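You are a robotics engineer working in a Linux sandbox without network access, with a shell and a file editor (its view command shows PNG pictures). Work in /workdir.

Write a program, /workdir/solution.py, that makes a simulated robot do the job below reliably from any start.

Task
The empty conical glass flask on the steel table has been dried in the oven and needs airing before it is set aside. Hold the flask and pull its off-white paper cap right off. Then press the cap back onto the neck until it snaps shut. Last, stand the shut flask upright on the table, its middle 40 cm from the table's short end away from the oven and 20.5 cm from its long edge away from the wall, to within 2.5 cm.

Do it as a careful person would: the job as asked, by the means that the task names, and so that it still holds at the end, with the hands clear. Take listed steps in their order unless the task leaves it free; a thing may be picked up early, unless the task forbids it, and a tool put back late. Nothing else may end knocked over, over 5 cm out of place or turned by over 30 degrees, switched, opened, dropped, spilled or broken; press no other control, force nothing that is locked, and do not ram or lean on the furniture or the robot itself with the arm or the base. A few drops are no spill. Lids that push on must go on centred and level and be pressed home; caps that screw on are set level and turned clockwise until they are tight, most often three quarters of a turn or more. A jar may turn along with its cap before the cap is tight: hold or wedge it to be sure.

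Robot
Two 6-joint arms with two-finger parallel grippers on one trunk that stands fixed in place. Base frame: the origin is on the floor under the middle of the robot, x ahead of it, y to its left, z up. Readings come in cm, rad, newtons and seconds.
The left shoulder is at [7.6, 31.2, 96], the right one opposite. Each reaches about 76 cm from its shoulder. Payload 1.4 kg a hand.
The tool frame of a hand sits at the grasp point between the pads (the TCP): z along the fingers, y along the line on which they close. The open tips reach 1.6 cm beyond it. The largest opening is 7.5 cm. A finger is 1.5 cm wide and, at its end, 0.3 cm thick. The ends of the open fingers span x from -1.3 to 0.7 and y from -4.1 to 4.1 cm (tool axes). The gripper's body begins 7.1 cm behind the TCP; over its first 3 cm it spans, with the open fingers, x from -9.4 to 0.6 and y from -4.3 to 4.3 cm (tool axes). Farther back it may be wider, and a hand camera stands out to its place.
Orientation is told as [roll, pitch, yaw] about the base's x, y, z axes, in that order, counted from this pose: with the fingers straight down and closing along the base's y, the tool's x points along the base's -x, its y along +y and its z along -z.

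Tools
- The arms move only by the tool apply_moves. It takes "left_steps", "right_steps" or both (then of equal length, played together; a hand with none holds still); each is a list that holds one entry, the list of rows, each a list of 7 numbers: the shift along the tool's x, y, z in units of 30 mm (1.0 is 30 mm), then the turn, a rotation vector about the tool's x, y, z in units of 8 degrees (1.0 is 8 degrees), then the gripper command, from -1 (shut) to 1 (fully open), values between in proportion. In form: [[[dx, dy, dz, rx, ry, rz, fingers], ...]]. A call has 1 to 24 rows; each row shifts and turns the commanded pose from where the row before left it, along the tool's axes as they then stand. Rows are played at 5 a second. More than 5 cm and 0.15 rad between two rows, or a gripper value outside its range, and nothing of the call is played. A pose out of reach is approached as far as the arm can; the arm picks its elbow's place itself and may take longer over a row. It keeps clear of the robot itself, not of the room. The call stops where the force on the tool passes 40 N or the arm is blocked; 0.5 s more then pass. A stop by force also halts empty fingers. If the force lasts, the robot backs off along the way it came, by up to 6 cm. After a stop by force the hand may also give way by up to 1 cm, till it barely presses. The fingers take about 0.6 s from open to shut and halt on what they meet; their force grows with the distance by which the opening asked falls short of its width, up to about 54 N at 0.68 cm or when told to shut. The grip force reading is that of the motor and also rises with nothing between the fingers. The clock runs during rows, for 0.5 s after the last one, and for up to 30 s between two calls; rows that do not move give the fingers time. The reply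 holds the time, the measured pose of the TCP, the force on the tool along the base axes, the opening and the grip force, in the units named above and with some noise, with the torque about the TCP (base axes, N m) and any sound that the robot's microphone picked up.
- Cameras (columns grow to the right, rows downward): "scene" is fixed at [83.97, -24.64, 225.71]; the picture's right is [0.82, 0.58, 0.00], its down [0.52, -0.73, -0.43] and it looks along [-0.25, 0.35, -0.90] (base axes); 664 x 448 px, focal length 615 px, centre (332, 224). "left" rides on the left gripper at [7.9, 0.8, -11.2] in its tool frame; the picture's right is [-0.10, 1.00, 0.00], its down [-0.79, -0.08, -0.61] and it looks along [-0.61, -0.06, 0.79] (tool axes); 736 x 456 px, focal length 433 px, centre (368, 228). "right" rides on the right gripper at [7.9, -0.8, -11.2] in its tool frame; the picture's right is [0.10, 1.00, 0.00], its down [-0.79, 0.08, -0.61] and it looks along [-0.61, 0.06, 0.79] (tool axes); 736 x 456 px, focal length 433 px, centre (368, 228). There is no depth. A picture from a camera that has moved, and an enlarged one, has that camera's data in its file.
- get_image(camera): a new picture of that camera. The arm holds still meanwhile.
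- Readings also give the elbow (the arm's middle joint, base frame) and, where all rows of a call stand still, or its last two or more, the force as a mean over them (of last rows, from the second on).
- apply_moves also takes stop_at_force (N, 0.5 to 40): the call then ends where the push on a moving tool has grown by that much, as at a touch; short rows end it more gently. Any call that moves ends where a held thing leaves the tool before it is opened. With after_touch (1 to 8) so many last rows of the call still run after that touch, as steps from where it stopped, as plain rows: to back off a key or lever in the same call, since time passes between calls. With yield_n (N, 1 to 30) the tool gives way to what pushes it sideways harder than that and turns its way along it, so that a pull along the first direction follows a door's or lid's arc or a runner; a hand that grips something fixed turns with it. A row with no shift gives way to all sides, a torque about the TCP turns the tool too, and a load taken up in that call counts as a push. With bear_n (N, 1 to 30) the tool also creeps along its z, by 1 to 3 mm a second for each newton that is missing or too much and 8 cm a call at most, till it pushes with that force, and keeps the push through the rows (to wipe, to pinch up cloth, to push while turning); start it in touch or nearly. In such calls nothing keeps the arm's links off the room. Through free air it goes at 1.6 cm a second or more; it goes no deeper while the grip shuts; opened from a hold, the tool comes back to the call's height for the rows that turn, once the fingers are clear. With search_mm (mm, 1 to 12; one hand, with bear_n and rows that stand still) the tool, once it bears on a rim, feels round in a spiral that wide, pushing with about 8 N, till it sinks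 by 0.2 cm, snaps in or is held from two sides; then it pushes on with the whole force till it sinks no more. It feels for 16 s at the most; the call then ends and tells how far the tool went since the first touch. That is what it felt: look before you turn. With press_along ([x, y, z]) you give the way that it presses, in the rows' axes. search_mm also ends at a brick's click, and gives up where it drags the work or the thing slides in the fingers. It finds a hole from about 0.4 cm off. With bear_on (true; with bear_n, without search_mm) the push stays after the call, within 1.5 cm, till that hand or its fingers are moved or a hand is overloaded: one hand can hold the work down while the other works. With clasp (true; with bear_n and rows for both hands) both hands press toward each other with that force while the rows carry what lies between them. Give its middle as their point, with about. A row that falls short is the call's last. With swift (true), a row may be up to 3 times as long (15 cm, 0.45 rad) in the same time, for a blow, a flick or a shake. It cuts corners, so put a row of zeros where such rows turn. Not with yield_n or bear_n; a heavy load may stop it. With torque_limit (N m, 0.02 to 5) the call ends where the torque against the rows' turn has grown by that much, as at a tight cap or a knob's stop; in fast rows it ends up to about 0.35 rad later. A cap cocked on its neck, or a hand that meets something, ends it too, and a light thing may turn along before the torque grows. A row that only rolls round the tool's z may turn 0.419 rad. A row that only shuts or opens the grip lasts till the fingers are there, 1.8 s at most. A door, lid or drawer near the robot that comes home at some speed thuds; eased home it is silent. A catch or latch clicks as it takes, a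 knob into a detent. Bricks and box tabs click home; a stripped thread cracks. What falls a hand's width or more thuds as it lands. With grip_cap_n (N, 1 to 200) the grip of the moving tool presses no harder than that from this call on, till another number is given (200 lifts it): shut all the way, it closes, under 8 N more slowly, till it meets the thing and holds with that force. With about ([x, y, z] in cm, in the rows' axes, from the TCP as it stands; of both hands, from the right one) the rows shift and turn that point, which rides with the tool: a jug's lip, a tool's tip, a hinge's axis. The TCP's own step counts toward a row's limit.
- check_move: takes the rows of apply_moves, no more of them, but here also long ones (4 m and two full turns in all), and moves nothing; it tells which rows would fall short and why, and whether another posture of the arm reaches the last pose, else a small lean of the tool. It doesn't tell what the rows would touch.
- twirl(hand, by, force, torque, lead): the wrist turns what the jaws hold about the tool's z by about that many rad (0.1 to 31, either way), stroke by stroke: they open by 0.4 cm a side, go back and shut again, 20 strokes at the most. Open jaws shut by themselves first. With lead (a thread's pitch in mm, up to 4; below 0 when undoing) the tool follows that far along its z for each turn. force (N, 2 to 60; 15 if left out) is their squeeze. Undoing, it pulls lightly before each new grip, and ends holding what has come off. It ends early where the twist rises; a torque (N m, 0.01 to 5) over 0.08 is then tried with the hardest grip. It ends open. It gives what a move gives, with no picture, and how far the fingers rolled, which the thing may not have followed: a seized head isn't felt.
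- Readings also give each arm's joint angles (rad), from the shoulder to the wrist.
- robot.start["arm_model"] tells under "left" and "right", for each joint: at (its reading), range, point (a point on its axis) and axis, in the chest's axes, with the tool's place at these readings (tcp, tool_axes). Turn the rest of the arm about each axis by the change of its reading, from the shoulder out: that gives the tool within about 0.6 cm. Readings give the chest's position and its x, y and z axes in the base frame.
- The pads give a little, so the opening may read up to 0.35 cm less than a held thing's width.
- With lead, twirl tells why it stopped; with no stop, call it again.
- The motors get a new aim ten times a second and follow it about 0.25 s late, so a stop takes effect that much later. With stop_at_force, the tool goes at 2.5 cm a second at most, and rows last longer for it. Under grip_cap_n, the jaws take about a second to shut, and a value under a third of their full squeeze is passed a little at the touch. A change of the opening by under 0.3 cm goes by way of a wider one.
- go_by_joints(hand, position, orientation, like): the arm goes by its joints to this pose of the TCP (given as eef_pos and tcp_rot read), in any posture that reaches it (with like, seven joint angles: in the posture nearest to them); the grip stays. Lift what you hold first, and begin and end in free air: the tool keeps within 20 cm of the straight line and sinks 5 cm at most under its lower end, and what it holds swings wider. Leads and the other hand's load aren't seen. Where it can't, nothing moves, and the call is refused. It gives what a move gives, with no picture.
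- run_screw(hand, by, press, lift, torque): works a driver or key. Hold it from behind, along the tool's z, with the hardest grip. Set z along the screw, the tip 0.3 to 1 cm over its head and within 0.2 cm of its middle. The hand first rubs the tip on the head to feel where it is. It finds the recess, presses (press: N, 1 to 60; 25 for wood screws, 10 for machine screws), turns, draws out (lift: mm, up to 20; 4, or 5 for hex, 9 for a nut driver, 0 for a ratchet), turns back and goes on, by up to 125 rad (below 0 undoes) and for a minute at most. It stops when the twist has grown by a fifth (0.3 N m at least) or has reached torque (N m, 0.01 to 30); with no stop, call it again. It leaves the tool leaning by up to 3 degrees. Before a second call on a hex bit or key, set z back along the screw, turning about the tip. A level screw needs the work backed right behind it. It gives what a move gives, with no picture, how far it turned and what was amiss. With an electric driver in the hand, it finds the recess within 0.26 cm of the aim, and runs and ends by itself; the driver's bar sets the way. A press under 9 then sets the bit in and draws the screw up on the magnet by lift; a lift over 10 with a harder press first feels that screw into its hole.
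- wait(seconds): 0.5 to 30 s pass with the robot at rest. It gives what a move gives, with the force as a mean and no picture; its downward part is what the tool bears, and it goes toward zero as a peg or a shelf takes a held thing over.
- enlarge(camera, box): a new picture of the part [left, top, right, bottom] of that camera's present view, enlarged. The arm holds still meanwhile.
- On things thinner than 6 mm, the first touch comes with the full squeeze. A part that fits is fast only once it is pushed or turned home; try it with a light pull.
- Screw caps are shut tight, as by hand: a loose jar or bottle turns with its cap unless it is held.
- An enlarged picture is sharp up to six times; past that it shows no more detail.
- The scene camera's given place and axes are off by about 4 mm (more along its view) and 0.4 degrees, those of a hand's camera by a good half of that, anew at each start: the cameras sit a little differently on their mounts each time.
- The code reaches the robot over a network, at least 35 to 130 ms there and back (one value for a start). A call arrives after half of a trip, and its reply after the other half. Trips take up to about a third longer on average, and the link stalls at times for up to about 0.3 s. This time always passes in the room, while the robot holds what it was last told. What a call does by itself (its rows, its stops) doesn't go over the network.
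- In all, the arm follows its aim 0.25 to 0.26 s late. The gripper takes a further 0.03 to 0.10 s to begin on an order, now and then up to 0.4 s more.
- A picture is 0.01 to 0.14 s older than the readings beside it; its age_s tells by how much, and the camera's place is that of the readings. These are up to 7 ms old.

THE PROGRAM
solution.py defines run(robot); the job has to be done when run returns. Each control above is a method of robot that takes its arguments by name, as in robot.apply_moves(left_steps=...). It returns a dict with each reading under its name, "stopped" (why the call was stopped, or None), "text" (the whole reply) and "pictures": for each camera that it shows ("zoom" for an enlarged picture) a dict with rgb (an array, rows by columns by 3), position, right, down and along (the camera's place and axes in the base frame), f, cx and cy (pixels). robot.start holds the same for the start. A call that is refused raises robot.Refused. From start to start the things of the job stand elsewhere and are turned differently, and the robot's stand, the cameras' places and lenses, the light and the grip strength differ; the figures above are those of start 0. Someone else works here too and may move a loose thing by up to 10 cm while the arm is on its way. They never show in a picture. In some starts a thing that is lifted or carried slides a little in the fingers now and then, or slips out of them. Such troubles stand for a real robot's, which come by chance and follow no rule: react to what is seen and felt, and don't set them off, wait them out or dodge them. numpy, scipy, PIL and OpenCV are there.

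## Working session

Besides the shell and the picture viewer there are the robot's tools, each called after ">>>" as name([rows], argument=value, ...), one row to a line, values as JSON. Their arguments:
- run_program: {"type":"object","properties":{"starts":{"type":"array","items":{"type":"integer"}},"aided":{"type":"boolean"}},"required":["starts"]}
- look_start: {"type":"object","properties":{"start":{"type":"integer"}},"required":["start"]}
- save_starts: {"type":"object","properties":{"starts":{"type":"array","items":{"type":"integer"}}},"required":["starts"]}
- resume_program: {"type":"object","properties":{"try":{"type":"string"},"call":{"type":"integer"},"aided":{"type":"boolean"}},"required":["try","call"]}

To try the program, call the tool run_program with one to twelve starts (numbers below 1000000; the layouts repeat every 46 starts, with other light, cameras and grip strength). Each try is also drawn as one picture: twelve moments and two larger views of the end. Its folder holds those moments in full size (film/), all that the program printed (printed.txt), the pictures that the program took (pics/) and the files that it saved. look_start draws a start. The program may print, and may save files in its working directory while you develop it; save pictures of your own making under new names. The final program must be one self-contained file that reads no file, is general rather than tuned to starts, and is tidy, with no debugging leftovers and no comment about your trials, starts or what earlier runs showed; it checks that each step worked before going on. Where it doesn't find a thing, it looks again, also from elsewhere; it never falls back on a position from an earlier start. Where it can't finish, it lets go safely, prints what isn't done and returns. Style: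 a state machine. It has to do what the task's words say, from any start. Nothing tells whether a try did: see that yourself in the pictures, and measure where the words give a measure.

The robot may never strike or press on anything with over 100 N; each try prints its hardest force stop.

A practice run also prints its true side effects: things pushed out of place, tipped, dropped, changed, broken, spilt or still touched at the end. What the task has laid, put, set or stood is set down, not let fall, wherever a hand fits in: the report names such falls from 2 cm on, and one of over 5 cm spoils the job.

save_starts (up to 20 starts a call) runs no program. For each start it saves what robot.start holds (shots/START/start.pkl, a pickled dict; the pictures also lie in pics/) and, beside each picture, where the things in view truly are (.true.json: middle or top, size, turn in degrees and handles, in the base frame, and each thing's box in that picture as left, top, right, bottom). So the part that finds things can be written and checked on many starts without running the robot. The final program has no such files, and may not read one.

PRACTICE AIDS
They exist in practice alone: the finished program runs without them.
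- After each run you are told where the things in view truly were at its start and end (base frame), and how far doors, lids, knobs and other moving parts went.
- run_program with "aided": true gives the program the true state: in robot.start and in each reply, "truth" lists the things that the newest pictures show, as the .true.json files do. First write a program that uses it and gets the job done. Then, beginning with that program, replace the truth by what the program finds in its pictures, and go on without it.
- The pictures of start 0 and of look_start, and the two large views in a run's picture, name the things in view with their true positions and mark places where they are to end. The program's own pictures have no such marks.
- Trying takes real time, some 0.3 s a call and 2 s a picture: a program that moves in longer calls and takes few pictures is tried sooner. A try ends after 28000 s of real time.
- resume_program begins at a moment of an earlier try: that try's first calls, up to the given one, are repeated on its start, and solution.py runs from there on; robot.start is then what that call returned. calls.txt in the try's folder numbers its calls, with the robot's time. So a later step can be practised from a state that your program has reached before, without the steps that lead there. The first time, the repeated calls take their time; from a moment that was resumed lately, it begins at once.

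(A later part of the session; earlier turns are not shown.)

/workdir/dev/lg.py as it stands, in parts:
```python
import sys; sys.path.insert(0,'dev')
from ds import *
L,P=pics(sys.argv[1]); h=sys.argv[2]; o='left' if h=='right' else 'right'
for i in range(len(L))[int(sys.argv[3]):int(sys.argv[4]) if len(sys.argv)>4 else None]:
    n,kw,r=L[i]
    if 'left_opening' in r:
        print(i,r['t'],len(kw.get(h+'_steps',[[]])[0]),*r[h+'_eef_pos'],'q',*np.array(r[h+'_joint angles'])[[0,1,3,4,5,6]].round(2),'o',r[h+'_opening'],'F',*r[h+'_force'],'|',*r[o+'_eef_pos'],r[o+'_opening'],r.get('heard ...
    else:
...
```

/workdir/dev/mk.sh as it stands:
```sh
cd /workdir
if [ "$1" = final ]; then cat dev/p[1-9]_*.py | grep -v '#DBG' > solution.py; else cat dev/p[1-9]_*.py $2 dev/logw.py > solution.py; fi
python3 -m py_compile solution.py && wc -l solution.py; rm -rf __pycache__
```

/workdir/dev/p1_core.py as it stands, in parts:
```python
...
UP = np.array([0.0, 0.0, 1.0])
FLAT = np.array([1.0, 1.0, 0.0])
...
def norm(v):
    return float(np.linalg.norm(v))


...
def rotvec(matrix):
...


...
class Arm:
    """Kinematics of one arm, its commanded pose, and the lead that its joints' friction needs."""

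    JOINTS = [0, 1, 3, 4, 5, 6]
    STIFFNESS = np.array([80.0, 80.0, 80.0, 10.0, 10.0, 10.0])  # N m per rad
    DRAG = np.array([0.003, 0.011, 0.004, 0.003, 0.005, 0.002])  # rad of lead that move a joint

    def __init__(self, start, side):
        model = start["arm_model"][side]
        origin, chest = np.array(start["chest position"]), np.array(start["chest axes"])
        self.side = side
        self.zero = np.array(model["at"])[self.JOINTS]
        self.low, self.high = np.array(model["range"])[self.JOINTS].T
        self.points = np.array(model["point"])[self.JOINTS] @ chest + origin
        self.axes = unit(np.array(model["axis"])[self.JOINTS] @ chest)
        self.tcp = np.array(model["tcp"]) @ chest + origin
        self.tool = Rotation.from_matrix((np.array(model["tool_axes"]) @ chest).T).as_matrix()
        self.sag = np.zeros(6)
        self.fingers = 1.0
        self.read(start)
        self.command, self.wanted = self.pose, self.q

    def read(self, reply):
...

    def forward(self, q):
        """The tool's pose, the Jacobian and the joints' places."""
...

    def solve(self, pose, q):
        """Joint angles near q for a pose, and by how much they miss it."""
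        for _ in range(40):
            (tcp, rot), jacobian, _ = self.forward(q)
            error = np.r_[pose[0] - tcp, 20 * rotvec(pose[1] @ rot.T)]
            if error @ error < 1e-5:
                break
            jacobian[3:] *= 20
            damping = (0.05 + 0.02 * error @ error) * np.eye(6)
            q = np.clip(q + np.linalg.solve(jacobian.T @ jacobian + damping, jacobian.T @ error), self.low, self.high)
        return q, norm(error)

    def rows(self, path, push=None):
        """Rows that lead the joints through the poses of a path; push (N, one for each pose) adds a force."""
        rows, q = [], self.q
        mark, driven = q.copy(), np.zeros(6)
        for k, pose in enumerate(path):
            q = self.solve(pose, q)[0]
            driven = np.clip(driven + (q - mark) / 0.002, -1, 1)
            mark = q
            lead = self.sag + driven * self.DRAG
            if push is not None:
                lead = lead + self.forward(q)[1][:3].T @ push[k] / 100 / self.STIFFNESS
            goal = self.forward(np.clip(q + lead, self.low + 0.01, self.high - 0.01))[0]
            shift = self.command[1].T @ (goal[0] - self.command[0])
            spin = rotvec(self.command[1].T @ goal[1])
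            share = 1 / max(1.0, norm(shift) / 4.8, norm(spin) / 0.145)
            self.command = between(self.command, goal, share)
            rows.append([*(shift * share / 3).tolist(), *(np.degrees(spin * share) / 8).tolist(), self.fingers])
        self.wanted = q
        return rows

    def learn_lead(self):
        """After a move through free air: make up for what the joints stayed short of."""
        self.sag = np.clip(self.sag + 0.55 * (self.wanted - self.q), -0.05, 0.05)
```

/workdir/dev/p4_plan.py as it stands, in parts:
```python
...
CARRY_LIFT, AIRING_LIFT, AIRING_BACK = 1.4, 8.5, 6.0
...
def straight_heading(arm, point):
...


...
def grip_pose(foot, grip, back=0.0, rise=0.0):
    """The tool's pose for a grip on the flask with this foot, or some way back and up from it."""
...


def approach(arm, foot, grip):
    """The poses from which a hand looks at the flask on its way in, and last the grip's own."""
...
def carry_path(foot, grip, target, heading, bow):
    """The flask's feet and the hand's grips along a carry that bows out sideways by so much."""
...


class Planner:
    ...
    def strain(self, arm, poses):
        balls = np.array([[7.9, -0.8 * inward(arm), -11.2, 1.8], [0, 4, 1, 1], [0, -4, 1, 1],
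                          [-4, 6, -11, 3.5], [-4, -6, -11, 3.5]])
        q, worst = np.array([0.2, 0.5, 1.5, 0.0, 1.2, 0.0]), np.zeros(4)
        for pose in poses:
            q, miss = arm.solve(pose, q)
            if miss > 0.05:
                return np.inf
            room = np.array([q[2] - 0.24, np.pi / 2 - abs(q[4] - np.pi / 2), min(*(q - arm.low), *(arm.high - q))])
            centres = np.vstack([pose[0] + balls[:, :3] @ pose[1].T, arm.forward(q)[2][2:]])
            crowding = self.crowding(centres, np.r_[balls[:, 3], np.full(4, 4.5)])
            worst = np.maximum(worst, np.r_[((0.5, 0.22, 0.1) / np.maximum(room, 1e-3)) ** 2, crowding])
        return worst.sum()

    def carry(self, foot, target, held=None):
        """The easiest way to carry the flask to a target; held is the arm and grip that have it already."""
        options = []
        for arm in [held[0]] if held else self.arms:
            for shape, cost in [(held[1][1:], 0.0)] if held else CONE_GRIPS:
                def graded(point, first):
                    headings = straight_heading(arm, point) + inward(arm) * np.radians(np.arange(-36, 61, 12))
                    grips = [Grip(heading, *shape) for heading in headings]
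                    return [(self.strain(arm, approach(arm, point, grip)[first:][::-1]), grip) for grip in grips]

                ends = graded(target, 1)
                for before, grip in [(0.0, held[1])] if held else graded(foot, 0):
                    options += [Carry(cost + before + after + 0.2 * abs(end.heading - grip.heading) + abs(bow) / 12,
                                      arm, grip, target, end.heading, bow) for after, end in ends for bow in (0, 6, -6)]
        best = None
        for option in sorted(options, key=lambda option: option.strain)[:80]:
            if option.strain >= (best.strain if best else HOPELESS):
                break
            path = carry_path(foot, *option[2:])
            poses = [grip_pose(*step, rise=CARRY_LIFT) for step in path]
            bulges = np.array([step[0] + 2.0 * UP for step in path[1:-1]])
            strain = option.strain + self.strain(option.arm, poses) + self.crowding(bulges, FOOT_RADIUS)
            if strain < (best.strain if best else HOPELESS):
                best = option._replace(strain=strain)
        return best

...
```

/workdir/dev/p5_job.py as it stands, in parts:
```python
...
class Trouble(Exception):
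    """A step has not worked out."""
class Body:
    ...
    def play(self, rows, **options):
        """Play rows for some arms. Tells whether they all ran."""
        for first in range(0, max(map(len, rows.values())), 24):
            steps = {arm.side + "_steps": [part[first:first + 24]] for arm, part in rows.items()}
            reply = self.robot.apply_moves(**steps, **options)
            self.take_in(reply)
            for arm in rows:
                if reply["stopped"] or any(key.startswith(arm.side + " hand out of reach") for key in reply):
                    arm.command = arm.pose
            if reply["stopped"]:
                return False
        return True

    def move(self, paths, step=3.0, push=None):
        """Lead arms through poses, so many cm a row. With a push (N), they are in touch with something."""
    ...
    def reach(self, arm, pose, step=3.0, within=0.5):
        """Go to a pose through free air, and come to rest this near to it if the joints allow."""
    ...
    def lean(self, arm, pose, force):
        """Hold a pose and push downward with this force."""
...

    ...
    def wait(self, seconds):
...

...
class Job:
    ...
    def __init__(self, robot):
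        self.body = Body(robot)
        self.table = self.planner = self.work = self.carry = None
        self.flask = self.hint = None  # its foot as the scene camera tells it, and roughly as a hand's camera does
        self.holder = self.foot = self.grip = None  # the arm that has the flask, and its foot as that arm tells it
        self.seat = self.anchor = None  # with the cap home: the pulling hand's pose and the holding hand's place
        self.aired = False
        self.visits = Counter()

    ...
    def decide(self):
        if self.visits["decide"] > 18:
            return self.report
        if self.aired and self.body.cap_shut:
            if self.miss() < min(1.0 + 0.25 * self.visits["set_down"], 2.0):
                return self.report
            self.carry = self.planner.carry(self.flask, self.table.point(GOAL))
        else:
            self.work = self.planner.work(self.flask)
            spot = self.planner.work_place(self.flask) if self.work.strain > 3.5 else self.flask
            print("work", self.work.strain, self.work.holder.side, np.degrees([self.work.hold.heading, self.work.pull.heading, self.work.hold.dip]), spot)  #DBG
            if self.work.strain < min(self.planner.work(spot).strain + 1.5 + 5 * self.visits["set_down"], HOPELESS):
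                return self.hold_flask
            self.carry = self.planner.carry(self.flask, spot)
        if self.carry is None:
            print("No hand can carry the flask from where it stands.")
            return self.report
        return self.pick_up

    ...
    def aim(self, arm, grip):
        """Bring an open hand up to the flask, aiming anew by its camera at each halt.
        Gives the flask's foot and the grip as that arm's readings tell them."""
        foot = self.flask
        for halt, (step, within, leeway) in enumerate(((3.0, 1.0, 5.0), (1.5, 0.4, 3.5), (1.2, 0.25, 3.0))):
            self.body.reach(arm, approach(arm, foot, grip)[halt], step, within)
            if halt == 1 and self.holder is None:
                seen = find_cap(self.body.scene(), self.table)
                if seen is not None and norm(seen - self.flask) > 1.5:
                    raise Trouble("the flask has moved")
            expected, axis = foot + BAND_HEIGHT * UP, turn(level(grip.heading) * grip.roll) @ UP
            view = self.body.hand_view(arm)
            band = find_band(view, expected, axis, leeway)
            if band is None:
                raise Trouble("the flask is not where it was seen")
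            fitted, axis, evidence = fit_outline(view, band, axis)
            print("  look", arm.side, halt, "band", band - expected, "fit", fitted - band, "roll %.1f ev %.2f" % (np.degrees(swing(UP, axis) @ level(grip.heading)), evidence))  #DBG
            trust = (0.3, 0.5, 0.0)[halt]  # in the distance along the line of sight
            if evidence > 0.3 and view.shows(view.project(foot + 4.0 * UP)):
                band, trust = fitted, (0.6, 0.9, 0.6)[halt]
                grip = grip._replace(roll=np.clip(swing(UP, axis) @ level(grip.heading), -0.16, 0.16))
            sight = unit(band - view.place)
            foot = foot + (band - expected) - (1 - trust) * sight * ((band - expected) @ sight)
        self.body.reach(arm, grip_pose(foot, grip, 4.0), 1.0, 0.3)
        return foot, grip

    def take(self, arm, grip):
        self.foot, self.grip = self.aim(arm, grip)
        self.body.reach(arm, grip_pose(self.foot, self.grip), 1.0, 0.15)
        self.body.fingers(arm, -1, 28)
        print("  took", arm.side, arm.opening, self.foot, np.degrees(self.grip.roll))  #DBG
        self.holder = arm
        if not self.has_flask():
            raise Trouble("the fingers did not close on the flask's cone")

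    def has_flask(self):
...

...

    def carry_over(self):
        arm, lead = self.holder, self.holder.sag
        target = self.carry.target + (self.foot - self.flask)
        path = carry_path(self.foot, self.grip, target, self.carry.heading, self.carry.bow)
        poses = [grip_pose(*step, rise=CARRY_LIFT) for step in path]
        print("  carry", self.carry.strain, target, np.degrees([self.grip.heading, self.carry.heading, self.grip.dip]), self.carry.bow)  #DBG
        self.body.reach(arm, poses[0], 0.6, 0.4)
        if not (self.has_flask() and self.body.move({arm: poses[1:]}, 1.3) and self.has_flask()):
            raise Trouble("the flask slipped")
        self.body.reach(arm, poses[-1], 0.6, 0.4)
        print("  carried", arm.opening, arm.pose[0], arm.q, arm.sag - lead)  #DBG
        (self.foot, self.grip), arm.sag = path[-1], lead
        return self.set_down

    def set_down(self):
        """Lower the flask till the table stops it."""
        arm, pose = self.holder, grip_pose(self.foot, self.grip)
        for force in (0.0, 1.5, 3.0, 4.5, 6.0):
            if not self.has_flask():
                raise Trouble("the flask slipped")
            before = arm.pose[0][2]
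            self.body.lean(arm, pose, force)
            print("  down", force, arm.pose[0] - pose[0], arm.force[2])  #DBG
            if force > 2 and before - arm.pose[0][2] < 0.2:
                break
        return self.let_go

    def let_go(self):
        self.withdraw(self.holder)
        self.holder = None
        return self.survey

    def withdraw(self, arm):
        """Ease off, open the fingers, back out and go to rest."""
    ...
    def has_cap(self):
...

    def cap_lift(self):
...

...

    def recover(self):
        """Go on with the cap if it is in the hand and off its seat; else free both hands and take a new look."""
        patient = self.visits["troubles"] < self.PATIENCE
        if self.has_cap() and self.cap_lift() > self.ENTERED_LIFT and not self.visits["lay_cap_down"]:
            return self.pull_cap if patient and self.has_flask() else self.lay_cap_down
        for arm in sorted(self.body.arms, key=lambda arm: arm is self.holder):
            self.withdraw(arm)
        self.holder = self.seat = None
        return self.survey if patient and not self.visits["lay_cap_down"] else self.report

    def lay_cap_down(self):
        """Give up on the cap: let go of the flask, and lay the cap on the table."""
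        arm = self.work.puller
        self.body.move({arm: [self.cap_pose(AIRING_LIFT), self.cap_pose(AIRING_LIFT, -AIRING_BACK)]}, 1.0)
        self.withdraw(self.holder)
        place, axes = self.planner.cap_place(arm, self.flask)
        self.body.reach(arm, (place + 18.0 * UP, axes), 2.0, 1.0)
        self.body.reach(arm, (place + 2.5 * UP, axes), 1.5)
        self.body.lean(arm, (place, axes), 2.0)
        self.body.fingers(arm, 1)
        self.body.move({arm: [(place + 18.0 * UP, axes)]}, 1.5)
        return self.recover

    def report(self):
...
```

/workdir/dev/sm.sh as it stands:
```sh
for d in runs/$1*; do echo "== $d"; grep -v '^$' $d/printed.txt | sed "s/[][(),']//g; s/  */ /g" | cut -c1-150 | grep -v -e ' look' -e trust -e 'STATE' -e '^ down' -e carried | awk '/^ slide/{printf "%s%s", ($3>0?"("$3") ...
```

```bash
cd /workdir && cat > dev/s2.py <<'E'
import sys,glob,re
# one line per run
for pre in sys.argv[1:]:
  for d in sorted(glob.glob('runs/'+pre+'*'),key=lambda s:(s[:8],int(s.split('start')[-1]))):
    t=open(d+'/printed.txt').read()
    out=[]
    for l in t.splitlines():
        w=re.sub(r"[][(),']",' ',l).split()
        if not w: continue
        if w[0]=='took': out.append('T%s%s'%(w[1][0],w[2]))
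        elif w[0]=='nudge' and float(w[1])>0.07: out.append('NUDGE'+w[1])
        elif w[0]=='nest': out.append('n'+w[1])
        elif w[0]=='carry': out.append('C%.1f'%float(w[1]))
        elif w[0]=='!' and w[2]=='None': out.append(''.join(w[3:]))
        elif w[0]=='!': out.append('STOP<'+' '.join(w[2:16])+'>')
        elif w[0]=='Trouble': out.append('<'+' '.join(w[2:])+'>')
        elif w[0]=='Done:': out.append('DONE '+w[7])
        elif w[0] in('Not','The','No','search','Traceback'): out.append(l[:100])
    print(d[5:],' '.join(out))
E
python3 dev/s2.py 023; sh dev/sm.sh 023_start16
```

```text
023_start2 Tr5.45 C0.4 Tr5.25 NUDGE0.11 pop n3.31 snap C1.4 <carry_over: the flask slipped> Tr5.49 C0.9 DONE 0.2
023_start3 Tr6.05 pop n3.42 snap C3.0 DONE 0.6
023_start5 Tr5.57 pop n3.51 snap C2.0 DONE 0.2
023_start7 Tr5.64 pop n3.42 snap C1.1 DONE 0.5
023_start10 Tl5.63 C0.8 Tr5.65 pop n3.81 n3.37 snap C1.2 DONE 0.5
023_start11 Tr5.43 pop n3.35 snap C1.8 DONE 1.1
023_start12 Tl5.53 NUDGE0.13 pop n3.38 snap C1.5 DONE 1.1
023_start15 Tr5.68 C0.7 Tl5.95 pop n3.41 snap C1.2 DONE 0.8
023_start16 Tr5.85 C0.9 pop <carry_over: the flask slipped> <hold_flask: the right hand did not get to its place> STOP<stopped in row 2 right hand : the arm was blocked hand on something> STOP<stopped in row 2 right hand : the arm was blocked hand on something> <hold_flask: the right hand was stopped> STOP<stopped in row 3 right hand : the arm was blocked forearm on something> STOP<stopped in row 2 right hand : the arm was blocked hand on something> <hold_flask: the right hand did not get to its place> STOP<stopped in row 13 right hand : the arm was blocked; the commanded pose> Nonerighthandoutofreachapproachedasfarasthearmcan <hold_flask: the right hand did not get to its place> STOP<stopped in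 row 13 right hand : the arm was blocked; the commanded pose> <hold_flask: the right hand did not get to its place> STOP<stopped in row 11 right hand : the arm was blocked hand on something> <hold_flask: the right hand did not get to its place> STOP<stopped in row 13 right hand : the arm was blocked; the commanded pose> Tr0.0 <hold_flask: the fingers did not close on the flask s cone> STOP<stopped in row 7 right hand : the force on the tool passed its> Tl6.16 n3.24 snap C1.8 DONE 0.9
023_start17 Tr5.26 C0.5 Tl6.02 pop n3.29 snap C1.4 DONE 0.6
023_start29 Tr5.13 C6.5 Tl5.94 pop n3.40 snap Tl5.17 C5.1 DONE 0.3
023_start35 Tl5.77 pop n3.29 snap C1.8 DONE 0.8
== runs/023_start16
flask 70.4 -9.53 90. 46.26 22.15
work inf left -72. 72. 17.19 52.5 3. 90. 
 took right 5.85 71.28 -11.12 88.08 0.9232818866205779
 carry 0.9415768331511123 53.38 1.41 88.08 5.64 23.36 20.05 0
pop 
Trouble in carry_over: the flask slipped
flask 54.43 3.49 90. 33.16 6.24
work 2.365194136564511 right 96. -80. 17.19 54.43 3.49 90. 
Trouble in hold_flask: the right hand did not get to its place
 ! 56.8 stopped in row 2 right hand: the arm was blocked hand on something outside; the commanded pose is now the measured one None 
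flask 54.42 3.49 90. 33.16 6.24
work 2.3643219922768544 right 96. -80. 17.19 54.42 3.49 90. 
 ! 59.0 stopped in row 2 right hand: the arm was blocked hand on something outside; the commanded pose is now the measured one None 
Trouble in hold_flask: the right hand was stopped
 ! 61.0 stopped in row 3 right hand: the arm was blocked forearm on something outside; the commanded pose is now the measured one None 
 ! 61.8 stopped in row 2 right hand: the arm was blocked hand on something outside; the commanded pose is now the measured one None 
flask 54.42 3.49 90. 33.16 6.24
work 2.3647945729882993 right 96. -80. 17.19 54.42 3.49 90. 
Trouble in hold_flask: the right hand did not get to its place
 ! 84.0 stopped in row 13 right hand: the arm was blocked; the commanded pose is now the measured one None 
flask 54.42 3.49 90. 33.16 6.24
work 2.3642477035745415 right 96. -80. 17.19 54.42 3.49 90. 
Noneright 
Trouble in hold_flask: the right hand did not get to its place
 ! 106.3 stopped in row 13 right hand: the arm was blocked; the commanded pose is now the measured one None 
flask 54.43 3.49 90. 33.16 6.24
work 2.3655160828923742 right 96. -80. 17.19 54.43 3.49 90. 
Trouble in hold_flask: the right hand did not get to its place
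 ! 127.3 stopped in row 11 right hand: the arm was blocked hand on something outside; the commanded pose is now the measured one None 
flask 54.42 3.49 90. 33.16 6.24
work 2.3629937905732437 right 96. -80. 17.19 54.42 3.49 90. 
Trouble in hold_flask: the right hand did not get to its place
 ! 151.9 stopped in row 13 right hand: the arm was blocked; the commanded pose is now the measured one None 
flask 54.43 3.48 90. 33.16 6.25
work 2.3691353800969606 right 96. -80. 17.19 54.43 3.48 90. 
 took right 0.0 54.96 2.6 90.04 4.923337778525923
Trouble in hold_flask: the fingers did not close on the flasks cone
 ! 183.3 stopped in row 7 right hand: the force on the tool passed its limit at 40 N the readings are from after the stop; the commanded pose is now t
flask 54.03 9.14 90. 27.5 5.88
work 2.520892908677716 left -88. 88. 17.19 54.03 9.14 90. 
 took left 6.16 52.87 7.91 90. 3.568262695129124
 nudge 0.01
 cap 4.55 54.6 7.49 89.24 5.107709216857982 -0.2 0.05 -0.24 0.41 0.79 1.2 -0.23 0.43 -0.08
 seat read 0. 0. 0. band 1.75 -0.21 0.78 true 0. 0. 0.2 1 0 53.5 8.0 97.1
0.18 (1.5)1.39 1.81 2.15 (1.5)3.30 3.59 (1.5)5.34 
 aired read -0.1 -5.84 8.39 band 1.55 -0.18 1.03 true -0.2 -5.6 8.5 1 0 53.5 8.0 97.1
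 hover read 0.01 -0.11 5.37 band 1.62 -0.17 0.94 true -0.1 0. 5.6 1 0 53.5 8.0 97.1
 nest 3.24
 level read 0.19 -0.14 2.01 band 1.72 -0.21 0.66 true 0. 0.1 2.3 2 0 53.5 8.0 97.1
1.44 1.04 0.64 snap (1.5)-0.26 
 pressed read -0.06 0.04 -0.26 band 1.74 -0.19 0.67 true 0. 0. 0. 1 0 53.5 8.0 97.1
 carry 1.777699828368376 67.56 -4.51 90. -88. -27.95 17.19 0
flask 69.56 -3.07 90. 39.79 21.35
Done: the flask is aired shut and 0.9 cm from its place.
```

```bash
cd /workdir && python3 dev/lg.py 023_start16 right 10 50 | cut -c1-230
```

```text
10 get_image ([69.9, -10.6, 102.7], 0) ([69.9, -10.6, 97.1], 0)
11 17.5 1 66.77 -11.39 95.76 q 0.35 0.7 1.45 -0.22 1.8 0.1 o 7.51 F -0.7 -0.4 0.7 | 32.79 30.93 111.11 7.48  
12 18.9 4 70.55 -10.99 95.62 q 0.33 0.85 1.18 -0.11 1.78 0.1 o 7.51 F -9.0 -2.5 -0.7 | 32.79 30.92 111.1 7.48  
13 19.7 1 70.76 -11.04 95.69 q 0.33 0.86 1.16 -0.09 1.78 0.09 o 7.51 F -6.3 -2.0 -0.4 | 32.79 30.92 111.1 7.48  
14 20.5 1 70.64 -11.1 95.58 q 0.33 0.86 1.16 -0.09 1.78 0.09 o 7.51 F -3.7 -2.0 -1.0 | 32.79 30.92 111.1 7.48  
15 22.1 1 70.65 -11.13 95.57 q 0.33 0.86 1.16 -0.09 1.78 0.1 o 5.85 F -2.6 -0.4 0.4 | 32.78 30.92 111.1 7.48  
16 23.2 3 70.47 -11.1 95.76 q 0.33 0.86 1.14 -0.04 1.78 0.09 o 5.85 F 2.2 0.9 -2.2 | 32.78 30.92 111.09 7.48  
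17 24.4 3 70.52 -11.22 95.98 q 0.33 0.86 1.12 -0.02 1.79 0.1 o 5.85 F 1.9 0.8 -1.9 | 32.78 30.92 111.09 7.48  
18 25.4 2 70.48 -11.12 96.35 q 0.33 0.85 1.13 -0.03 1.78 0.1 o 5.85 F 8.9 3.6 -1.3 | 32.78 30.92 111.09 7.48  
19 26.4 2 70.63 -11.15 96.66 q 0.33 0.85 1.13 -0.04 1.79 0.1 o 5.85 F -0.4 -1.1 -3.4 | 32.78 30.92 111.09 7.48  
20 31.8 24 53.36 1.27 98.63 q 0.64 0.4 1.83 -0.34 1.79 0.1 o 4.28 F 6.6 2.9 -1.1 | 32.78 30.92 111.08 7.48 pop 
21 32.6 0 53.37 1.27 98.61 q 0.64 0.4 1.83 -0.35 1.79 0.1 o 4.28 F 4.6 0.9 -0.7 | 33.11 31.15 110.64 7.48  
22 33.6 2 53.42 1.2 98.59 q 0.64 0.4 1.82 -0.34 1.79 0.1 o 4.28 F -1.5 -1.0 -0.9 | 33.12 31.11 110.64 7.48  
23 34.6 1 53.56 1.29 98.9 q 0.64 0.4 1.82 -0.36 1.78 0.1 o 7.46 F -0.6 -0.2 -1.3 | 33.12 31.11 110.64 7.48  
24 37.1 10 43.18 -4.19 105.2 q 0.66 -0.12 2.2 -0.25 1.75 0.09 o 7.46 F 4.4 2.8 0.8 | 33.13 31.11 110.65 7.48  
25 39.7 10 33.11 -31.01 110.7 q -0.37 -0.44 1.87 1.0 0.85 -0.64 o 7.46 F 0.2 3.1 -3.3 | 33.13 31.11 110.66 7.48  
26 get_image ([53.9, 2.3, 102.8], 0) ([53.9, 2.3, 97.1], 0)
27 43.6 9 47.51 -10.83 103.54 q 0.24 0.22 1.57 0.62 0.86 -0.63 o 7.46 F -6.1 -0.8 -4.6 | 33.14 31.12 110.67 7.48  
28 get_image ([53.9, 2.3, 102.8], 0) ([53.9, 2.3, 97.1], 0)
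29 46.0 8 54.42 -6.39 98.04 q 0.21 0.87 0.84 1.05 0.45 -1.09 o 7.46 F -8.6 0.4 -1.2 | 33.14 31.12 110.68 7.48  
30 46.8 1 54.31 -6.4 97.4 q 0.21 0.85 0.89 1.0 0.45 -1.07 o 7.46 F -2.9 0.2 -1.7 | 33.14 31.12 110.68 7.48  
31 get_image ([53.9, 2.3, 102.8], 0) ([53.9, 2.3, 97.1], 0)
32 get_image ([53.9, 2.3, 102.8], 0) ([53.9, 2.3, 97.1], 0)
33 48.6 4 54.85 -3.33 96.88 q 0.23 1.16 0.39 1.28 0.32 -1.13 o 7.46 F 0.9 0.1 0.0 | 33.14 31.12 110.69 7.48  
34 49.5 1 54.5 -3.34 93.96 q 0.24 1.24 0.34 1.33 0.32 -1.13 o 7.46 F 4.2 0.2 -2.6 | 33.15 31.12 110.69 7.48  
35 50.7 3 54.98 -3.16 99.15 q 0.24 1.18 0.26 1.34 0.32 -1.14 o 7.46 F -3.0 -1.9 2.8 | 33.15 31.12 110.69 7.48  
36 51.7 2 54.88 -3.2 95.65 q 0.24 1.24 0.27 1.35 0.32 -1.14 o 7.46 F 0.2 -0.2 0.8 | 33.15 31.12 110.69 7.48  
37 52.5 0 54.91 -3.2 95.69 q 0.24 1.25 0.26 1.36 0.32 -1.14 o 7.46 F 1.5 1.4 1.0 | 32.89 30.99 111.2 7.48  
38 55.9 13 57.95 -9.88 96.41 q 0.1 1.18 0.39 1.3 0.26 -1.2 o 7.46 F -2.3 10.7 21.9 | 32.86 30.97 111.28 7.48  
39 56.8 12 58.11 -9.38 96.83 q 0.1 1.13 0.49 1.2 0.26 -1.18 o 7.46 F -9.1 1.4 -2.0 | 32.86 30.92 111.27 7.48  stopped in row 2 (right hand): the arm was blocked (hand on something outside); the commanded pose is now the measured o
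40 get_image ([53.9, 2.3, 102.8], 0) ([53.9, 2.3, 97.1], 0)
41 59.0 5 58.24 -9.46 97.3 q 0.1 1.08 0.56 1.14 0.27 -1.16 o 7.46 F -12.9 2.0 -1.6 | 32.86 30.96 111.27 7.48  stopped in row 2 (right hand): the arm was blocked (hand on something outside); the commanded pose is now the measured o
42 59.8 0 58.29 -9.47 97.48 q 0.1 1.08 0.56 1.14 0.27 -1.16 o 7.46 F -11.9 3.6 -0.8 | 33.11 31.15 110.75 7.48  
43 61.0 13 57.63 -9.84 96.07 q 0.1 1.14 0.46 1.27 0.3 -1.21 o 7.46 F 7.8 -0.4 0.4 | 33.14 31.12 110.74 7.48  stopped in row 3 (right hand): the arm was blocked (forearm on something outside); the commanded pose is now the measured
44 61.8 12 57.67 -9.88 96.66 q 0.1 1.08 0.57 1.19 0.3 -1.2 o 7.46 F -14.1 2.4 -2.3 | 33.14 31.13 110.74 7.48  stopped in row 2 (right hand): the arm was blocked (hand on something outside); the commanded pose is now the measured o
45 get_image ([53.9, 2.3, 102.8], 0) ([53.9, 2.3, 97.1], 0)
46 64.6 5 49.68 -13.45 102.65 q 0.18 0.27 1.53 0.63 0.9 -0.63 o 7.46 F 0.3 -0.1 -0.7 | 33.14 31.13 110.74 7.48  
47 65.6 2 48.22 -12.1 101.63 q 0.21 0.27 1.56 0.64 0.88 -0.63 o 7.46 F -3.9 -0.3 -4.9 | 33.14 31.13 110.74 7.48  
48 66.4 1 48.4 -11.3 103.39 q 0.23 0.25 1.54 0.63 0.87 -0.62 o 7.46 F -0.2 -0.5 -1.7 | 33.14 31.13 110.74 7.48  
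49 get_image ([53.9, 2.3, 102.8], 0) ([53.9, 2.3, 97.1], 0)
```

View /workdir/runs/023_start16/film.png

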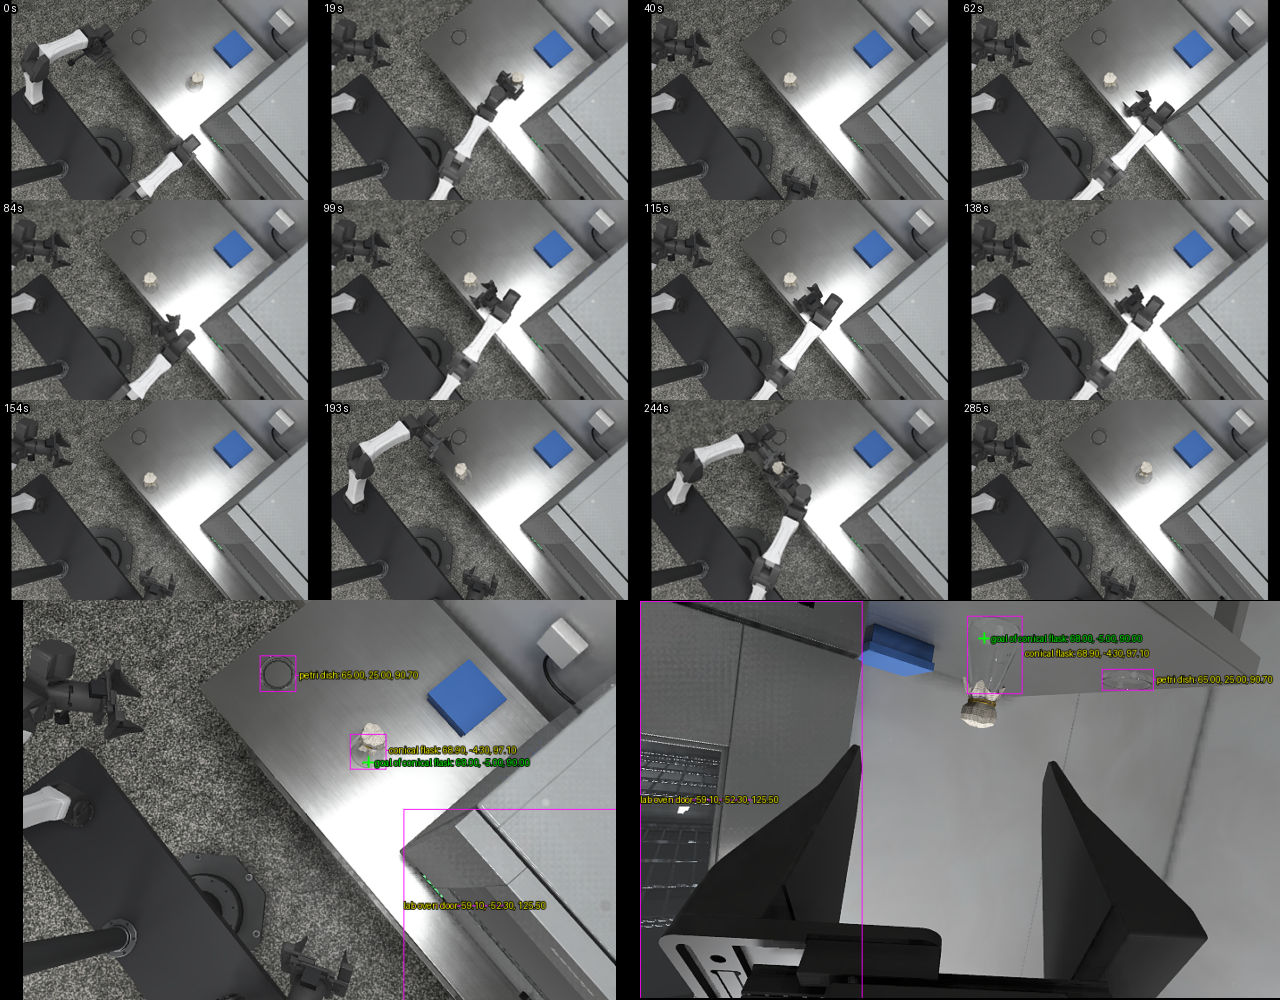

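```bash
cd /workdir && python3 - <<'E'
p='dev/p1_core.py'; s=open(p).read()
s=s.replace('''    DRAG = np.array([0.003, 0.011, 0.004, 0.003, 0.005, 0.002])  # rad of lead that move a joint
''','''    DRAG = np.array([0.003, 0.011, 0.004, 0.003, 0.005, 0.002])  # rad of lead that move a joint
    STRETCHED = 0.24  # the elbow's angle in a straight arm
''')
s=s.replace('''        self.points = np.array(model["point"])''','''        self.low[2] = self.STRETCHED + 0.2
        self.points = np.array(model["point"])''')
s=s.replace("        self.command, self.wanted = self.pose, self.q\n","        self.command = self.wanted = self.pose\n")
a=s.index("    def solve(self"); b=s.index("    def rows(self")
s=s[:a]+'''    @staticmethod
    def gap(pose, goal):
        """The shift and the turn from a pose to a goal, the turn as an arc at a hand's length."""
        return np.r_[goal[0] - pose[0], 20 * rotvec(goal[1] @ pose[1].T)]

    @staticmethod
    def joint_step(jacobian, gap, damping):
        jacobian = np.vstack([jacobian[:3], 20 * jacobian[3:]])
        return np.linalg.solve(jacobian.T @ jacobian + damping * np.eye(6), jacobian.T @ gap)

    def solve(self, goal, q):
        """Joint angles near q for a pose, and by how much they miss it."""
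        for _ in range(40):
            pose, jacobian, _ = self.forward(q)
            gap = self.gap(pose, goal)
            if gap @ gap < 1e-5:
                break
            damping = 0.05 + 0.02 * gap @ gap
            step = self.joint_step(jacobian, gap, damping)
            pinned = (q <= self.low) & (step < 0) | (q >= self.high) & (step > 0)
            if pinned.any():
                step = self.joint_step(jacobian * ~pinned, gap, damping + 5)
            q = np.clip(q + step, self.low, self.high)
        return q, norm(gap)

'''+s[b:]
s=s.replace("        self.wanted = q\n","        self.wanted = self.forward(q)[0]\n")
s=s.replace('''        self.sag = np.clip(self.sag + 0.55 * (self.wanted - self.q), -0.05, 0.05)
''','''        sag = self.sag + 0.55 * self.joint_step(self.forward(self.q)[1], self.gap(self.pose, self.wanted), 4.0)
        self.sag = sag / max(1.0, np.abs(sag).max() / 0.06)
''')
open(p,'w').write(s)

p='dev/p4_plan.py'; s=open(p).read()
s=s.replace("q[2] - 0.24,","q[2] - arm.STRETCHED,")
s=s.replace('''    def carry(self, foot, target, held=None):''','''    def eased(self, arm, foot, grip):
        """The grip, turned a little toward the arm's straight line where its reach is short."""
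        bend = grip.heading - straight_heading(arm, foot)

        def cost(turned):
            return self.strain(arm, approach(arm, foot, turned)[:0:-1]) + ((turned.heading - grip.heading) / 0.11) ** 2

        return min((grip._replace(heading=grip.heading - bend * share) for share in np.linspace(0, 0.3, 11)), key=cost)

    def carry(self, foot, target, held=None):''')
open(p,'w').write(s)

p='dev/p5_job.py'; s=open(p).read()
s=s.replace('''                    arm.command = arm.pose
''','''                    arm.command, arm.sag = arm.pose, np.zeros(6)
''')
s=s.replace('''        foot = self.flask
        for halt,''','''        foot, heading = self.flask, grip.heading
        for halt,''')
s=s.replace('''(1 - trust) * sight * ((band - expected) @ sight)
''','''(1 - trust) * sight * ((band - expected) @ sight)
            if halt < 2:
                grip = self.planner.eased(arm, foot, grip._replace(heading=heading))
                print("  eased %.1f" % np.degrees(grip.heading - heading))  #DBG
''')
s=s.replace('''        self.holder = arm
        if not self.has_flask():''','''        self.holder, self.unladen = arm, arm.sag
        if not self.has_flask():''')
s=s.replace('''        self.seat = self.anchor = None  #''','''        self.unladen = None  # that arm's lead without the flask's weight
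        self.seat = self.anchor = None  #''')
a=s.index("    def carry_over(self"); b=s.index("    def let_go(self")
s=s[:a]+'''    def carry_over(self):
        """Carry the flask low over the table."""
        arm, target = self.holder, self.carry.target + (self.foot - self.flask)
        path = carry_path(self.foot, self.grip, target, self.carry.heading, self.carry.bow)
        poses = [grip_pose(*step, rise=CARRY_LIFT) for step in path]
        print("  carry", self.carry.strain, target, np.degrees([self.grip.heading, self.carry.heading, self.grip.dip]), self.carry.bow)  #DBG
        self.body.reach(arm, poses[0], 0.6, 0.4)
        for leg in (poses[1:3], poses[3:6], poses[6:]):
            if not (self.body.move({arm: leg}, 1.3) and self.has_flask()):
                raise Trouble("the flask slipped")
            print("  leg", arm.opening, arm.pose[0] - leg[-1][0])  #DBG
        self.body.reach(arm, poses[-1], 0.6, 0.4)
        print("  carried", arm.opening, arm.pose[0], arm.q, arm.sag - self.unladen)  #DBG
        return self.set_down

    def set_down(self):
        """Lower the flask till the table stops it."""
        arm = self.holder
        arm.sag = self.unladen
        pose = arm.pose[0] * FLAT + grip_pose(self.foot, self.grip)[0] * UP, arm.pose[1]
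        for force in (0.0, 1.5, 3.0, 4.5, 6.0):
            before = arm.pose[0][2]
            if arm.opening > 3.0:
                self.body.lean(arm, pose, force)
            print("  down", force, arm.pose[0] - pose[0], arm.force[2])  #DBG
            if force > 2 and before - arm.pose[0][2] < 0.2:
                break
        return self.let_go

'''+s[b:]
a=s.index("    def recover(self"); b=s.index("    def lay_cap_down(self")
s=s[:a]+'''    def recover(self):
        """Go on with the cap if it is in the hand and off its seat; else free both hands and take a new look."""
        self.body.wait(0.5)
        if self.has_cap() and self.cap_lift() > self.ENTERED_LIFT and not self.visits["lay_cap_down"]:
            return self.pull_cap if self.has_flask() and self.visits["troubles"] < self.PATIENCE else self.lay_cap_down
        self.seat = None
        for arm in self.body.arms:
            if arm is not self.holder:
                self.withdraw(arm)
        return self.set_down if self.holder else self.survey

'''+s[b:]
s=s.replace('''        self.withdraw(self.holder)
        place, axes = self.planner.cap_place''','''        self.withdraw(self.holder)
        self.holder = self.seat = None
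        place, axes = self.planner.cap_place''')
s=s.replace('''        self.body.move({arm: [(place + 18.0 * UP, axes)]}, 1.5)
        return self.recover
''','''        self.body.move({arm: [(place + 18.0 * UP, axes)]}, 1.5)
        return self.report
''')
s=s.replace('''        if self.visits["decide"] > 18:''','''        if self.visits["decide"] > 18 or self.visits["troubles"] >= self.PATIENCE:''')
open(p,'w').write(s)
E
cat dev/t10.py; sh dev/mk.sh dev; python3 dev/t10.py 2>&1 | tail -50 | cut -c1-170
```

```text
from ds import *
import time
S=source(1,2,3,4); D=np.degrees
def c2s(c): return 'NONE' if c is None else '%s %.1f h%d>%d dip%d bow%d'%(c.arm.side[0],c.strain,D(c.grip.heading),D(c.heading),D(c.grip.dip),c.bow)
for k in (list(map(int,sys.argv[1:])) or range(46)):
    s,T=shot(k); v=S.View(s['pictures']['scene']); A=[S.Arm(s,h) for h in S.SIDES]; S.hide_arms(v,A); tb=S.find_table(v)
    c=S.find_cap(v,tb); P=S.Planner(A,tb,S.find_obstacles(v,tb,c)); t=time.time()
    w0=P.work(c); wp=P.work_place(c); w=P.work(wp); t1=time.time()-t
    g=tb.point(S.GOAL)
    print(k,c[:2].round(),'%.1f'%w0.strain,'| wp',wp[:2],'%.1f %s %d %d'%(w.strain,w.holder.side[0],D(w.hold.heading),D(w.pull.heading)),'| fetch',c2s(P.carry(c,wp)),'| held',c2s(P.carry(wp,g,(w.holder,w.hold))),'| free',c2s(P.carry(wp,g)),'%.1f %.1f'%(t1,time.time()-t),flush=True)
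if 1:
    for a in A:
        for sp in(0,8): print(a.solve(S.rest_pose(a,sp),np.array([0.2, 0.5, 1.5, 0.0, 1.2, 0.0])))
1097 solution.py
0 [54. 11.] 2.4 | wp [51.  9.] 1.2 l -92 88 | fetch l 0.6 h-45>-49 dip20 bow0 | held l 1.5 h-92>-2 dip17 bow0 | free l 0.9 h-49>-14 dip20 bow0 2.7 5.0
1 [56. 20.] 20.4 | wp [51.  9.] 1.2 l -92 88 | fetch l 0.5 h-35>-49 dip20 bow0 | held l 1.4 h-92>-26 dip17 bow0 | free l 0.8 h-49>-26 dip20 bow0 2.2 4.4
2 [58. -3.] 13.6 | wp [52.  3.] 1.6 r 96 -80 | fetch r 0.4 h27>35 dip20 bow0 | held r 1.3 h96>22 dip17 bow0 | free r 0.8 h23>22 dip20 bow0 2.4 5.4
3 [55.  3.] 3.2 | wp [51.5  0. ] 2.1 l -92 84 | fetch l 0.7 h-40>-45 dip20 bow0 | held l 1.3 h-92>-21 dip17 bow0 | free l 1.3 h-45>-21 dip20 bow0 3.7 6.7
4 [60.  2.] 4.5 | wp [51.5  3. ] 1.8 l -96 84 | fetch l 0.6 h-39>-42 dip20 bow0 | held l 1.6 h-96>-22 dip17 bow0 | free l 1.2 h-30>-22 dip20 bow0 3.7 6.7
5 [54.  2.] 3.0 | wp [51. -6.] 1.9 l -100 76 | fetch r 0.6 h57>52 dip20 bow0 | held l 1.6 h-100>-35 dip17 bow0 | free l 1.3 h-74>-23 dip20 bow0 3.5 6.0
6 [58. -6.] 3.8 | wp [51.75 -3.  ] 2.1 l -96 80 | fetch r 0.6 h25>30 dip20 bow0 | held l 1.5 h-96>-22 dip17 bow0 | free l 1.6 h-59>-22 dip20 bow0 3.6 6.5
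7 [57.  1.] 2.4 | wp [52.25  0.  ] 1.3 r 96 -80 | fetch l 0.4 h-29>-32 dip20 bow0 | held r 1.4 h96>26 dip17 bow0 | free r 0.6 h20>14 dip20 bow0 3.5 6.9
8 [54.  6.] 2.1 | wp [51.  6.] 1.7 l -92 88 | fetch l 0.5 h-26>-28 dip20 bow0 | held l 1.4 h-92>-22 dip17 bow0 | free l 1.0 h-28>-22 dip20 bow0 3.4 5.9
9 [64. -8.] 10266.0 | wp [51.75  3.  ] 1.5 r 96 -80 | fetch r 0.5 h20>23 dip20 bow0 | held r 1.3 h96>21 dip17 bow0 | free r 0.7 h23>21 dip20 bow0 3.2 6.0
10 [70.  8.] inf | wp [51.75  3.  ] 1.5 r 96 -80 | fetch l 0.9 h-18>-18 dip20 bow0 | held r 1.3 h96>21 dip17 bow0 | free r 0.7 h23>21 dip20 bow0 3.9 7.2
11 [54. -2.] 2.4 | wp [51.  3.] 1.7 l -92 84 | fetch l 0.6 h-58>-54 dip20 bow0 | held l 1.5 h-92>-11 dip17 bow0 | free l 1.1 h-30>-11 dip20 bow0 3.5 6.0
12 [51.  8.] 1.6 | wp [51.  6.] 1.6 l -92 88 | fetch l 0.4 h-26>-28 dip20 bow0 | held l 1.4 h-92>-23 dip17 bow0 | free l 0.9 h-28>-23 dip20 bow0 2.9 5.0
13 [60. -7.] 6.5 | wp [55.75  0.  ] 2.9 l -92 84 | fetch r 0.6 h23>31 dip20 bow0 | held l 5.0 h-92>-5 dip17 bow-6 | free l 5.5 h-79>-5 dip14 bow-6 3.0 5.1
14 [63.  7.] 10.9 | wp [52.75 -6.  ] 1.3 r 92 -84 | fetch l 1.5 h-45>-73 dip20 bow0 | held r 1.3 h92>34 dip17 bow0 | free r 0.5 h27>22 dip20 bow0 2.4 5.5
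15 [60.  9.] 7.9 | wp [51.  6.] 1.2 l -92 88 | fetch r 0.7 h35>38 dip20 bow0 | held l 1.3 h-92>-26 dip17 bow0 | free l 1.1 h-64>-26 dip20 bow0 2.3 5.0
16 [ 70. -10.] inf | wp [52.5  3. ] 2.2 r 96 -80 | fetch r 1.0 h5>23 dip20 bow0 | held r 1.4 h96>23 dip17 bow0 | free r 0.9 h23>23 dip20 bow0 3.6 6.5
17 [62. -2.] 7.4 | wp [51.  0.] 1.2 l -96 80 | fetch r 0.5 h26>33 dip20 bow0 | held l 1.3 h-96>-15 dip17 bow0 | free l 1.3 h-81>-15 dip20 bow0 2.9 5.7
18 [55.  7.] 2.7 | wp [52. -6.] 1.2 r 92 -84 | fetch l 1.4 h-36>-74 dip20 bow6 | held r 1.2 h92>34 dip17 bow0 | free r 0.5 h27>22 dip20 bow0 3.2 7.0
19 [53.  9.] 1.5 | wp [51.  6.] 1.2 l -92 88 | fetch r 0.7 h39>38 dip20 bow0 | held l 1.3 h-92>-27 dip17 bow0 | free l 1.1 h-64>-15 dip20 bow0 2.4 4.5
20 [60. -3.] 4.6 | wp [51.  3.] 1.2 l -96 84 | fetch r 0.5 h26>24 dip20 bow0 | held l 1.4 h-96>-27 dip17 bow0 | free l 1.3 h-78>-15 dip20 bow0 2.4 5.2
21 [63. -4.] 12.5 | wp [51.5  0. ] 2.0 l -96 80 | fetch r 0.7 h36>45 dip20 bow0 | held l 1.6 h-96>-23 dip17 bow0 | free l 1.5 h-45>-23 dip20 bow0 3.6 6.4
22 [61. 21.] inf | wp [51.25  6.  ] 1.4 l -92 88 | fetch l 0.6 h-32>-51 dip20 bow0 | held l 1.3 h-92>-30 dip17 bow0 | free l 0.9 h-51>-18 dip20 bow0 2.6 4.6
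23 [61. -0.] 53.8 | wp [57.  6.] 3.7 l -88 84 | fetch l 0.5 h-28>-25 dip20 bow0 | held l 4.3 h-88>-23 dip17 bow0 | free l 3.7 h-25>-23 dip14 bow0 3.8 8.2
24 [ 62. -24.] inf | wp [51.25 -6.  ] 1.2 r 92 -88 | fetch r 0.5 h-5>3 dip20 bow0 | held r 1.2 h92>25 dip17 bow0 | free r 0.5 h15>13 dip20 bow0 3.7 5.8
25 [63.  2.] 8.8 | wp [51.75  0.  ] 1.3 r 96 -80 | fetch l 0.6 h-26>-33 dip20 bow0 | held r 1.3 h96>25 dip17 bow0 | free r 0.6 h21>13 dip20 bow0 2.5 5.0
26 [70.  5.] inf | wp [51.  3.] 1.2 l -96 84 | fetch l 1.6 h-21>-78 dip20 bow0 | held l 1.4 h-96>-26 dip17 bow0 | free l 1.4 h-78>-14 dip20 bow0 2.1 4.2
27 [53. -3.] 1.5 | wp [51.  0.] 1.3 l -96 80 | fetch r 0.4 h30>33 dip20 bow0 | held l 1.5 h-96>-3 dip17 bow0 | free l 1.4 h-81>-3 dip20 bow0 1.9 3.7
28 [58.  3.] 2.9 | wp [52.  3.] 1.5 r 96 -80 | fetch l 0.4 h-27>-30 dip20 bow0 | held r 1.3 h96>20 dip17 bow0 | free r 0.7 h23>20 dip20 bow0 2.3 4.2
29 [76. -4.] inf | wp [57.5  6. ] 4.0 l -88 84 | fetch r 6.8 h20>22 dip10 bow0 | held NONE | free l 5.3 h-24>-23 dip10 bow0 3.6 8.4
30 [61.  4.] 13.1 | wp [51.  9.] 2.2 l -88 88 | fetch l 0.5 h-25>-25 dip20 bow0 | held l 2.1 h-88>-23 dip17 bow0 | free l 1.5 h-25>-23 dip20 bow0 2.4 5.5
31 [62.  9.] 13.8 | wp [51.  6.] 1.8 l -92 88 | fetch l 0.5 h-20>-28 dip20 bow0 | held l 1.5 h-92>-22 dip17 bow0 | free l 1.1 h-28>-22 dip20 bow0 3.8 6.9
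32 [67. -5.] inf | wp [56.5  6. ] 3.5 l -88 88 | fetch r 0.8 h9>23 dip20 bow0 | held l 4.5 h-88>-24 dip17 bow0 | free r 3.5 h23>24 dip14 bow0 2.6 5.7
33 [68. 12.] inf | wp [51.25  6.  ] 1.5 l -92 88 | fetch l 0.7 h-28>-39 dip20 bow0 | held l 1.3 h-92>-19 dip17 bow0 | free l 0.9 h-39>-19 dip20 bow0 2.4 4.6
34 [59.  6.] 12.0 | wp [51.  6.] 1.4 l -92 88 | fetch l 0.5 h-36>-40 dip20 bow0 | held l 1.4 h-92>-7 dip17 bow0 | free l 1.0 h-40>-19 dip20 bow0 2.9 5.3
35 [43. 21.] 1.4 | wp [51.  9.] 1.2 l -92 88 | fetch l 1.8 h-38>-49 dip20 bow6 | held l 1.4 h-92>-26 dip17 bow0 | free l 0.8 h-49>-26 dip20 bow0 2.7 6.1
36 [59.  1.] 3.2 | wp [52.  0.] 1.3 r 96 -80 | fetch l 0.5 h-28>-33 dip20 bow0 | held r 1.3 h96>24 dip17 bow0 | free r 0.6 h21>12 dip20 bow0 3.0 6.0
37 [54.  2.] 2.3 | wp [51.  3.] 1.8 l -92 84 | fetch l 0.6 h-42>-42 dip20 bow0 | held l 1.4 h-92>-22 dip17 bow0 | free l 1.0 h-30>-22 dip20 bow0 2.9 5.2
38 [ 69. -16.] inf | wp [57.  6.] 3.8 l -88 84 | fetch r 2.7 h-23>23 dip20 bow0 | held l 19.9 h-88>-24 dip17 bow0 | free r 4.5 h23>23 dip14 bow0 3.4 7.2
39 [63.  1.] 11.3 | wp [51.25  3.  ] 1.6 l -96 84 | fetch r 0.7 h28>36 dip20 bow0 | held l 1.5 h-96>-31 dip17 bow0 | free l 1.1 h-54>-19 dip20 bow0 3.1 5.7
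40 [56.  0.] 4.3 | wp [51.25  3.  ] 1.4 r 96 -80 | fetch l 0.4 h-30>-30 dip20 bow0 | held r 1.2 h96>22 dip17 bow0 | free r 0.7 h24>22 dip20 bow0 3.0 5.6
41 [65.  2.] 457.8 | wp [56.75  6.  ] 3.7 l -88 84 | fetch l 0.6 h-25>-25 dip20 bow0 | held l 2.8 h-88>-22 dip17 bow0 | free l 2.8 h-25>-22 dip14 bow0 3.3 6.9
42 [65. 17.] inf | wp [52.  6.] 1.7 l -92 84 | fetch l 0.6 h-24>-39 dip20 bow0 | held l 1.4 h-92>-19 dip17 bow0 | free l 1.0 h-39>-19 dip20 bow0 3.1 5.8
43 [60.  5.] 12.2 | wp [51.  6.] 1.3 l -92 88 | fetch l 0.5 h-36>-40 dip20 bow0 | held l 1.4 h-92>-7 dip17 bow0 | free l 0.8 h-40>-19 dip20 bow0 3.0 5.2
44 [66.  8.] inf | wp [51.25  6.  ] 1.8 l -92 88 | fetch l 0.6 h-19>-27 dip20 bow0 | held l 1.5 h-92>-22 dip17 bow0 | free l 1.2 h-27>-22 dip20 bow0 3.2 5.9
45 [58. -7.] 3.3 | wp [52.25 -6.  ] 1.3 r 92 -84 | fetch r 0.6 h24>27 dip20 bow0 | held r 1.3 h92>33 dip17 bow0 | free r 0.5 h27>21 dip20 bow0 3.1 5.9
(array([-0.38, -0.45,  1.86,  1.01,  0.85, -0.64]), 3.903002231052603e-06)
(array([-0.76, -0.72,  1.96,  1.17,  0.86, -0.63]), 0.0015226715960809788)
(array([-0.38, -0.45,  1.86,  1.01,  0.85, -0.64]), 3.932598526022071e-06)
(array([-0.76, -0.72,  1.96,  1.17,  0.86, -0.63]), 0.00153741783701501)
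```

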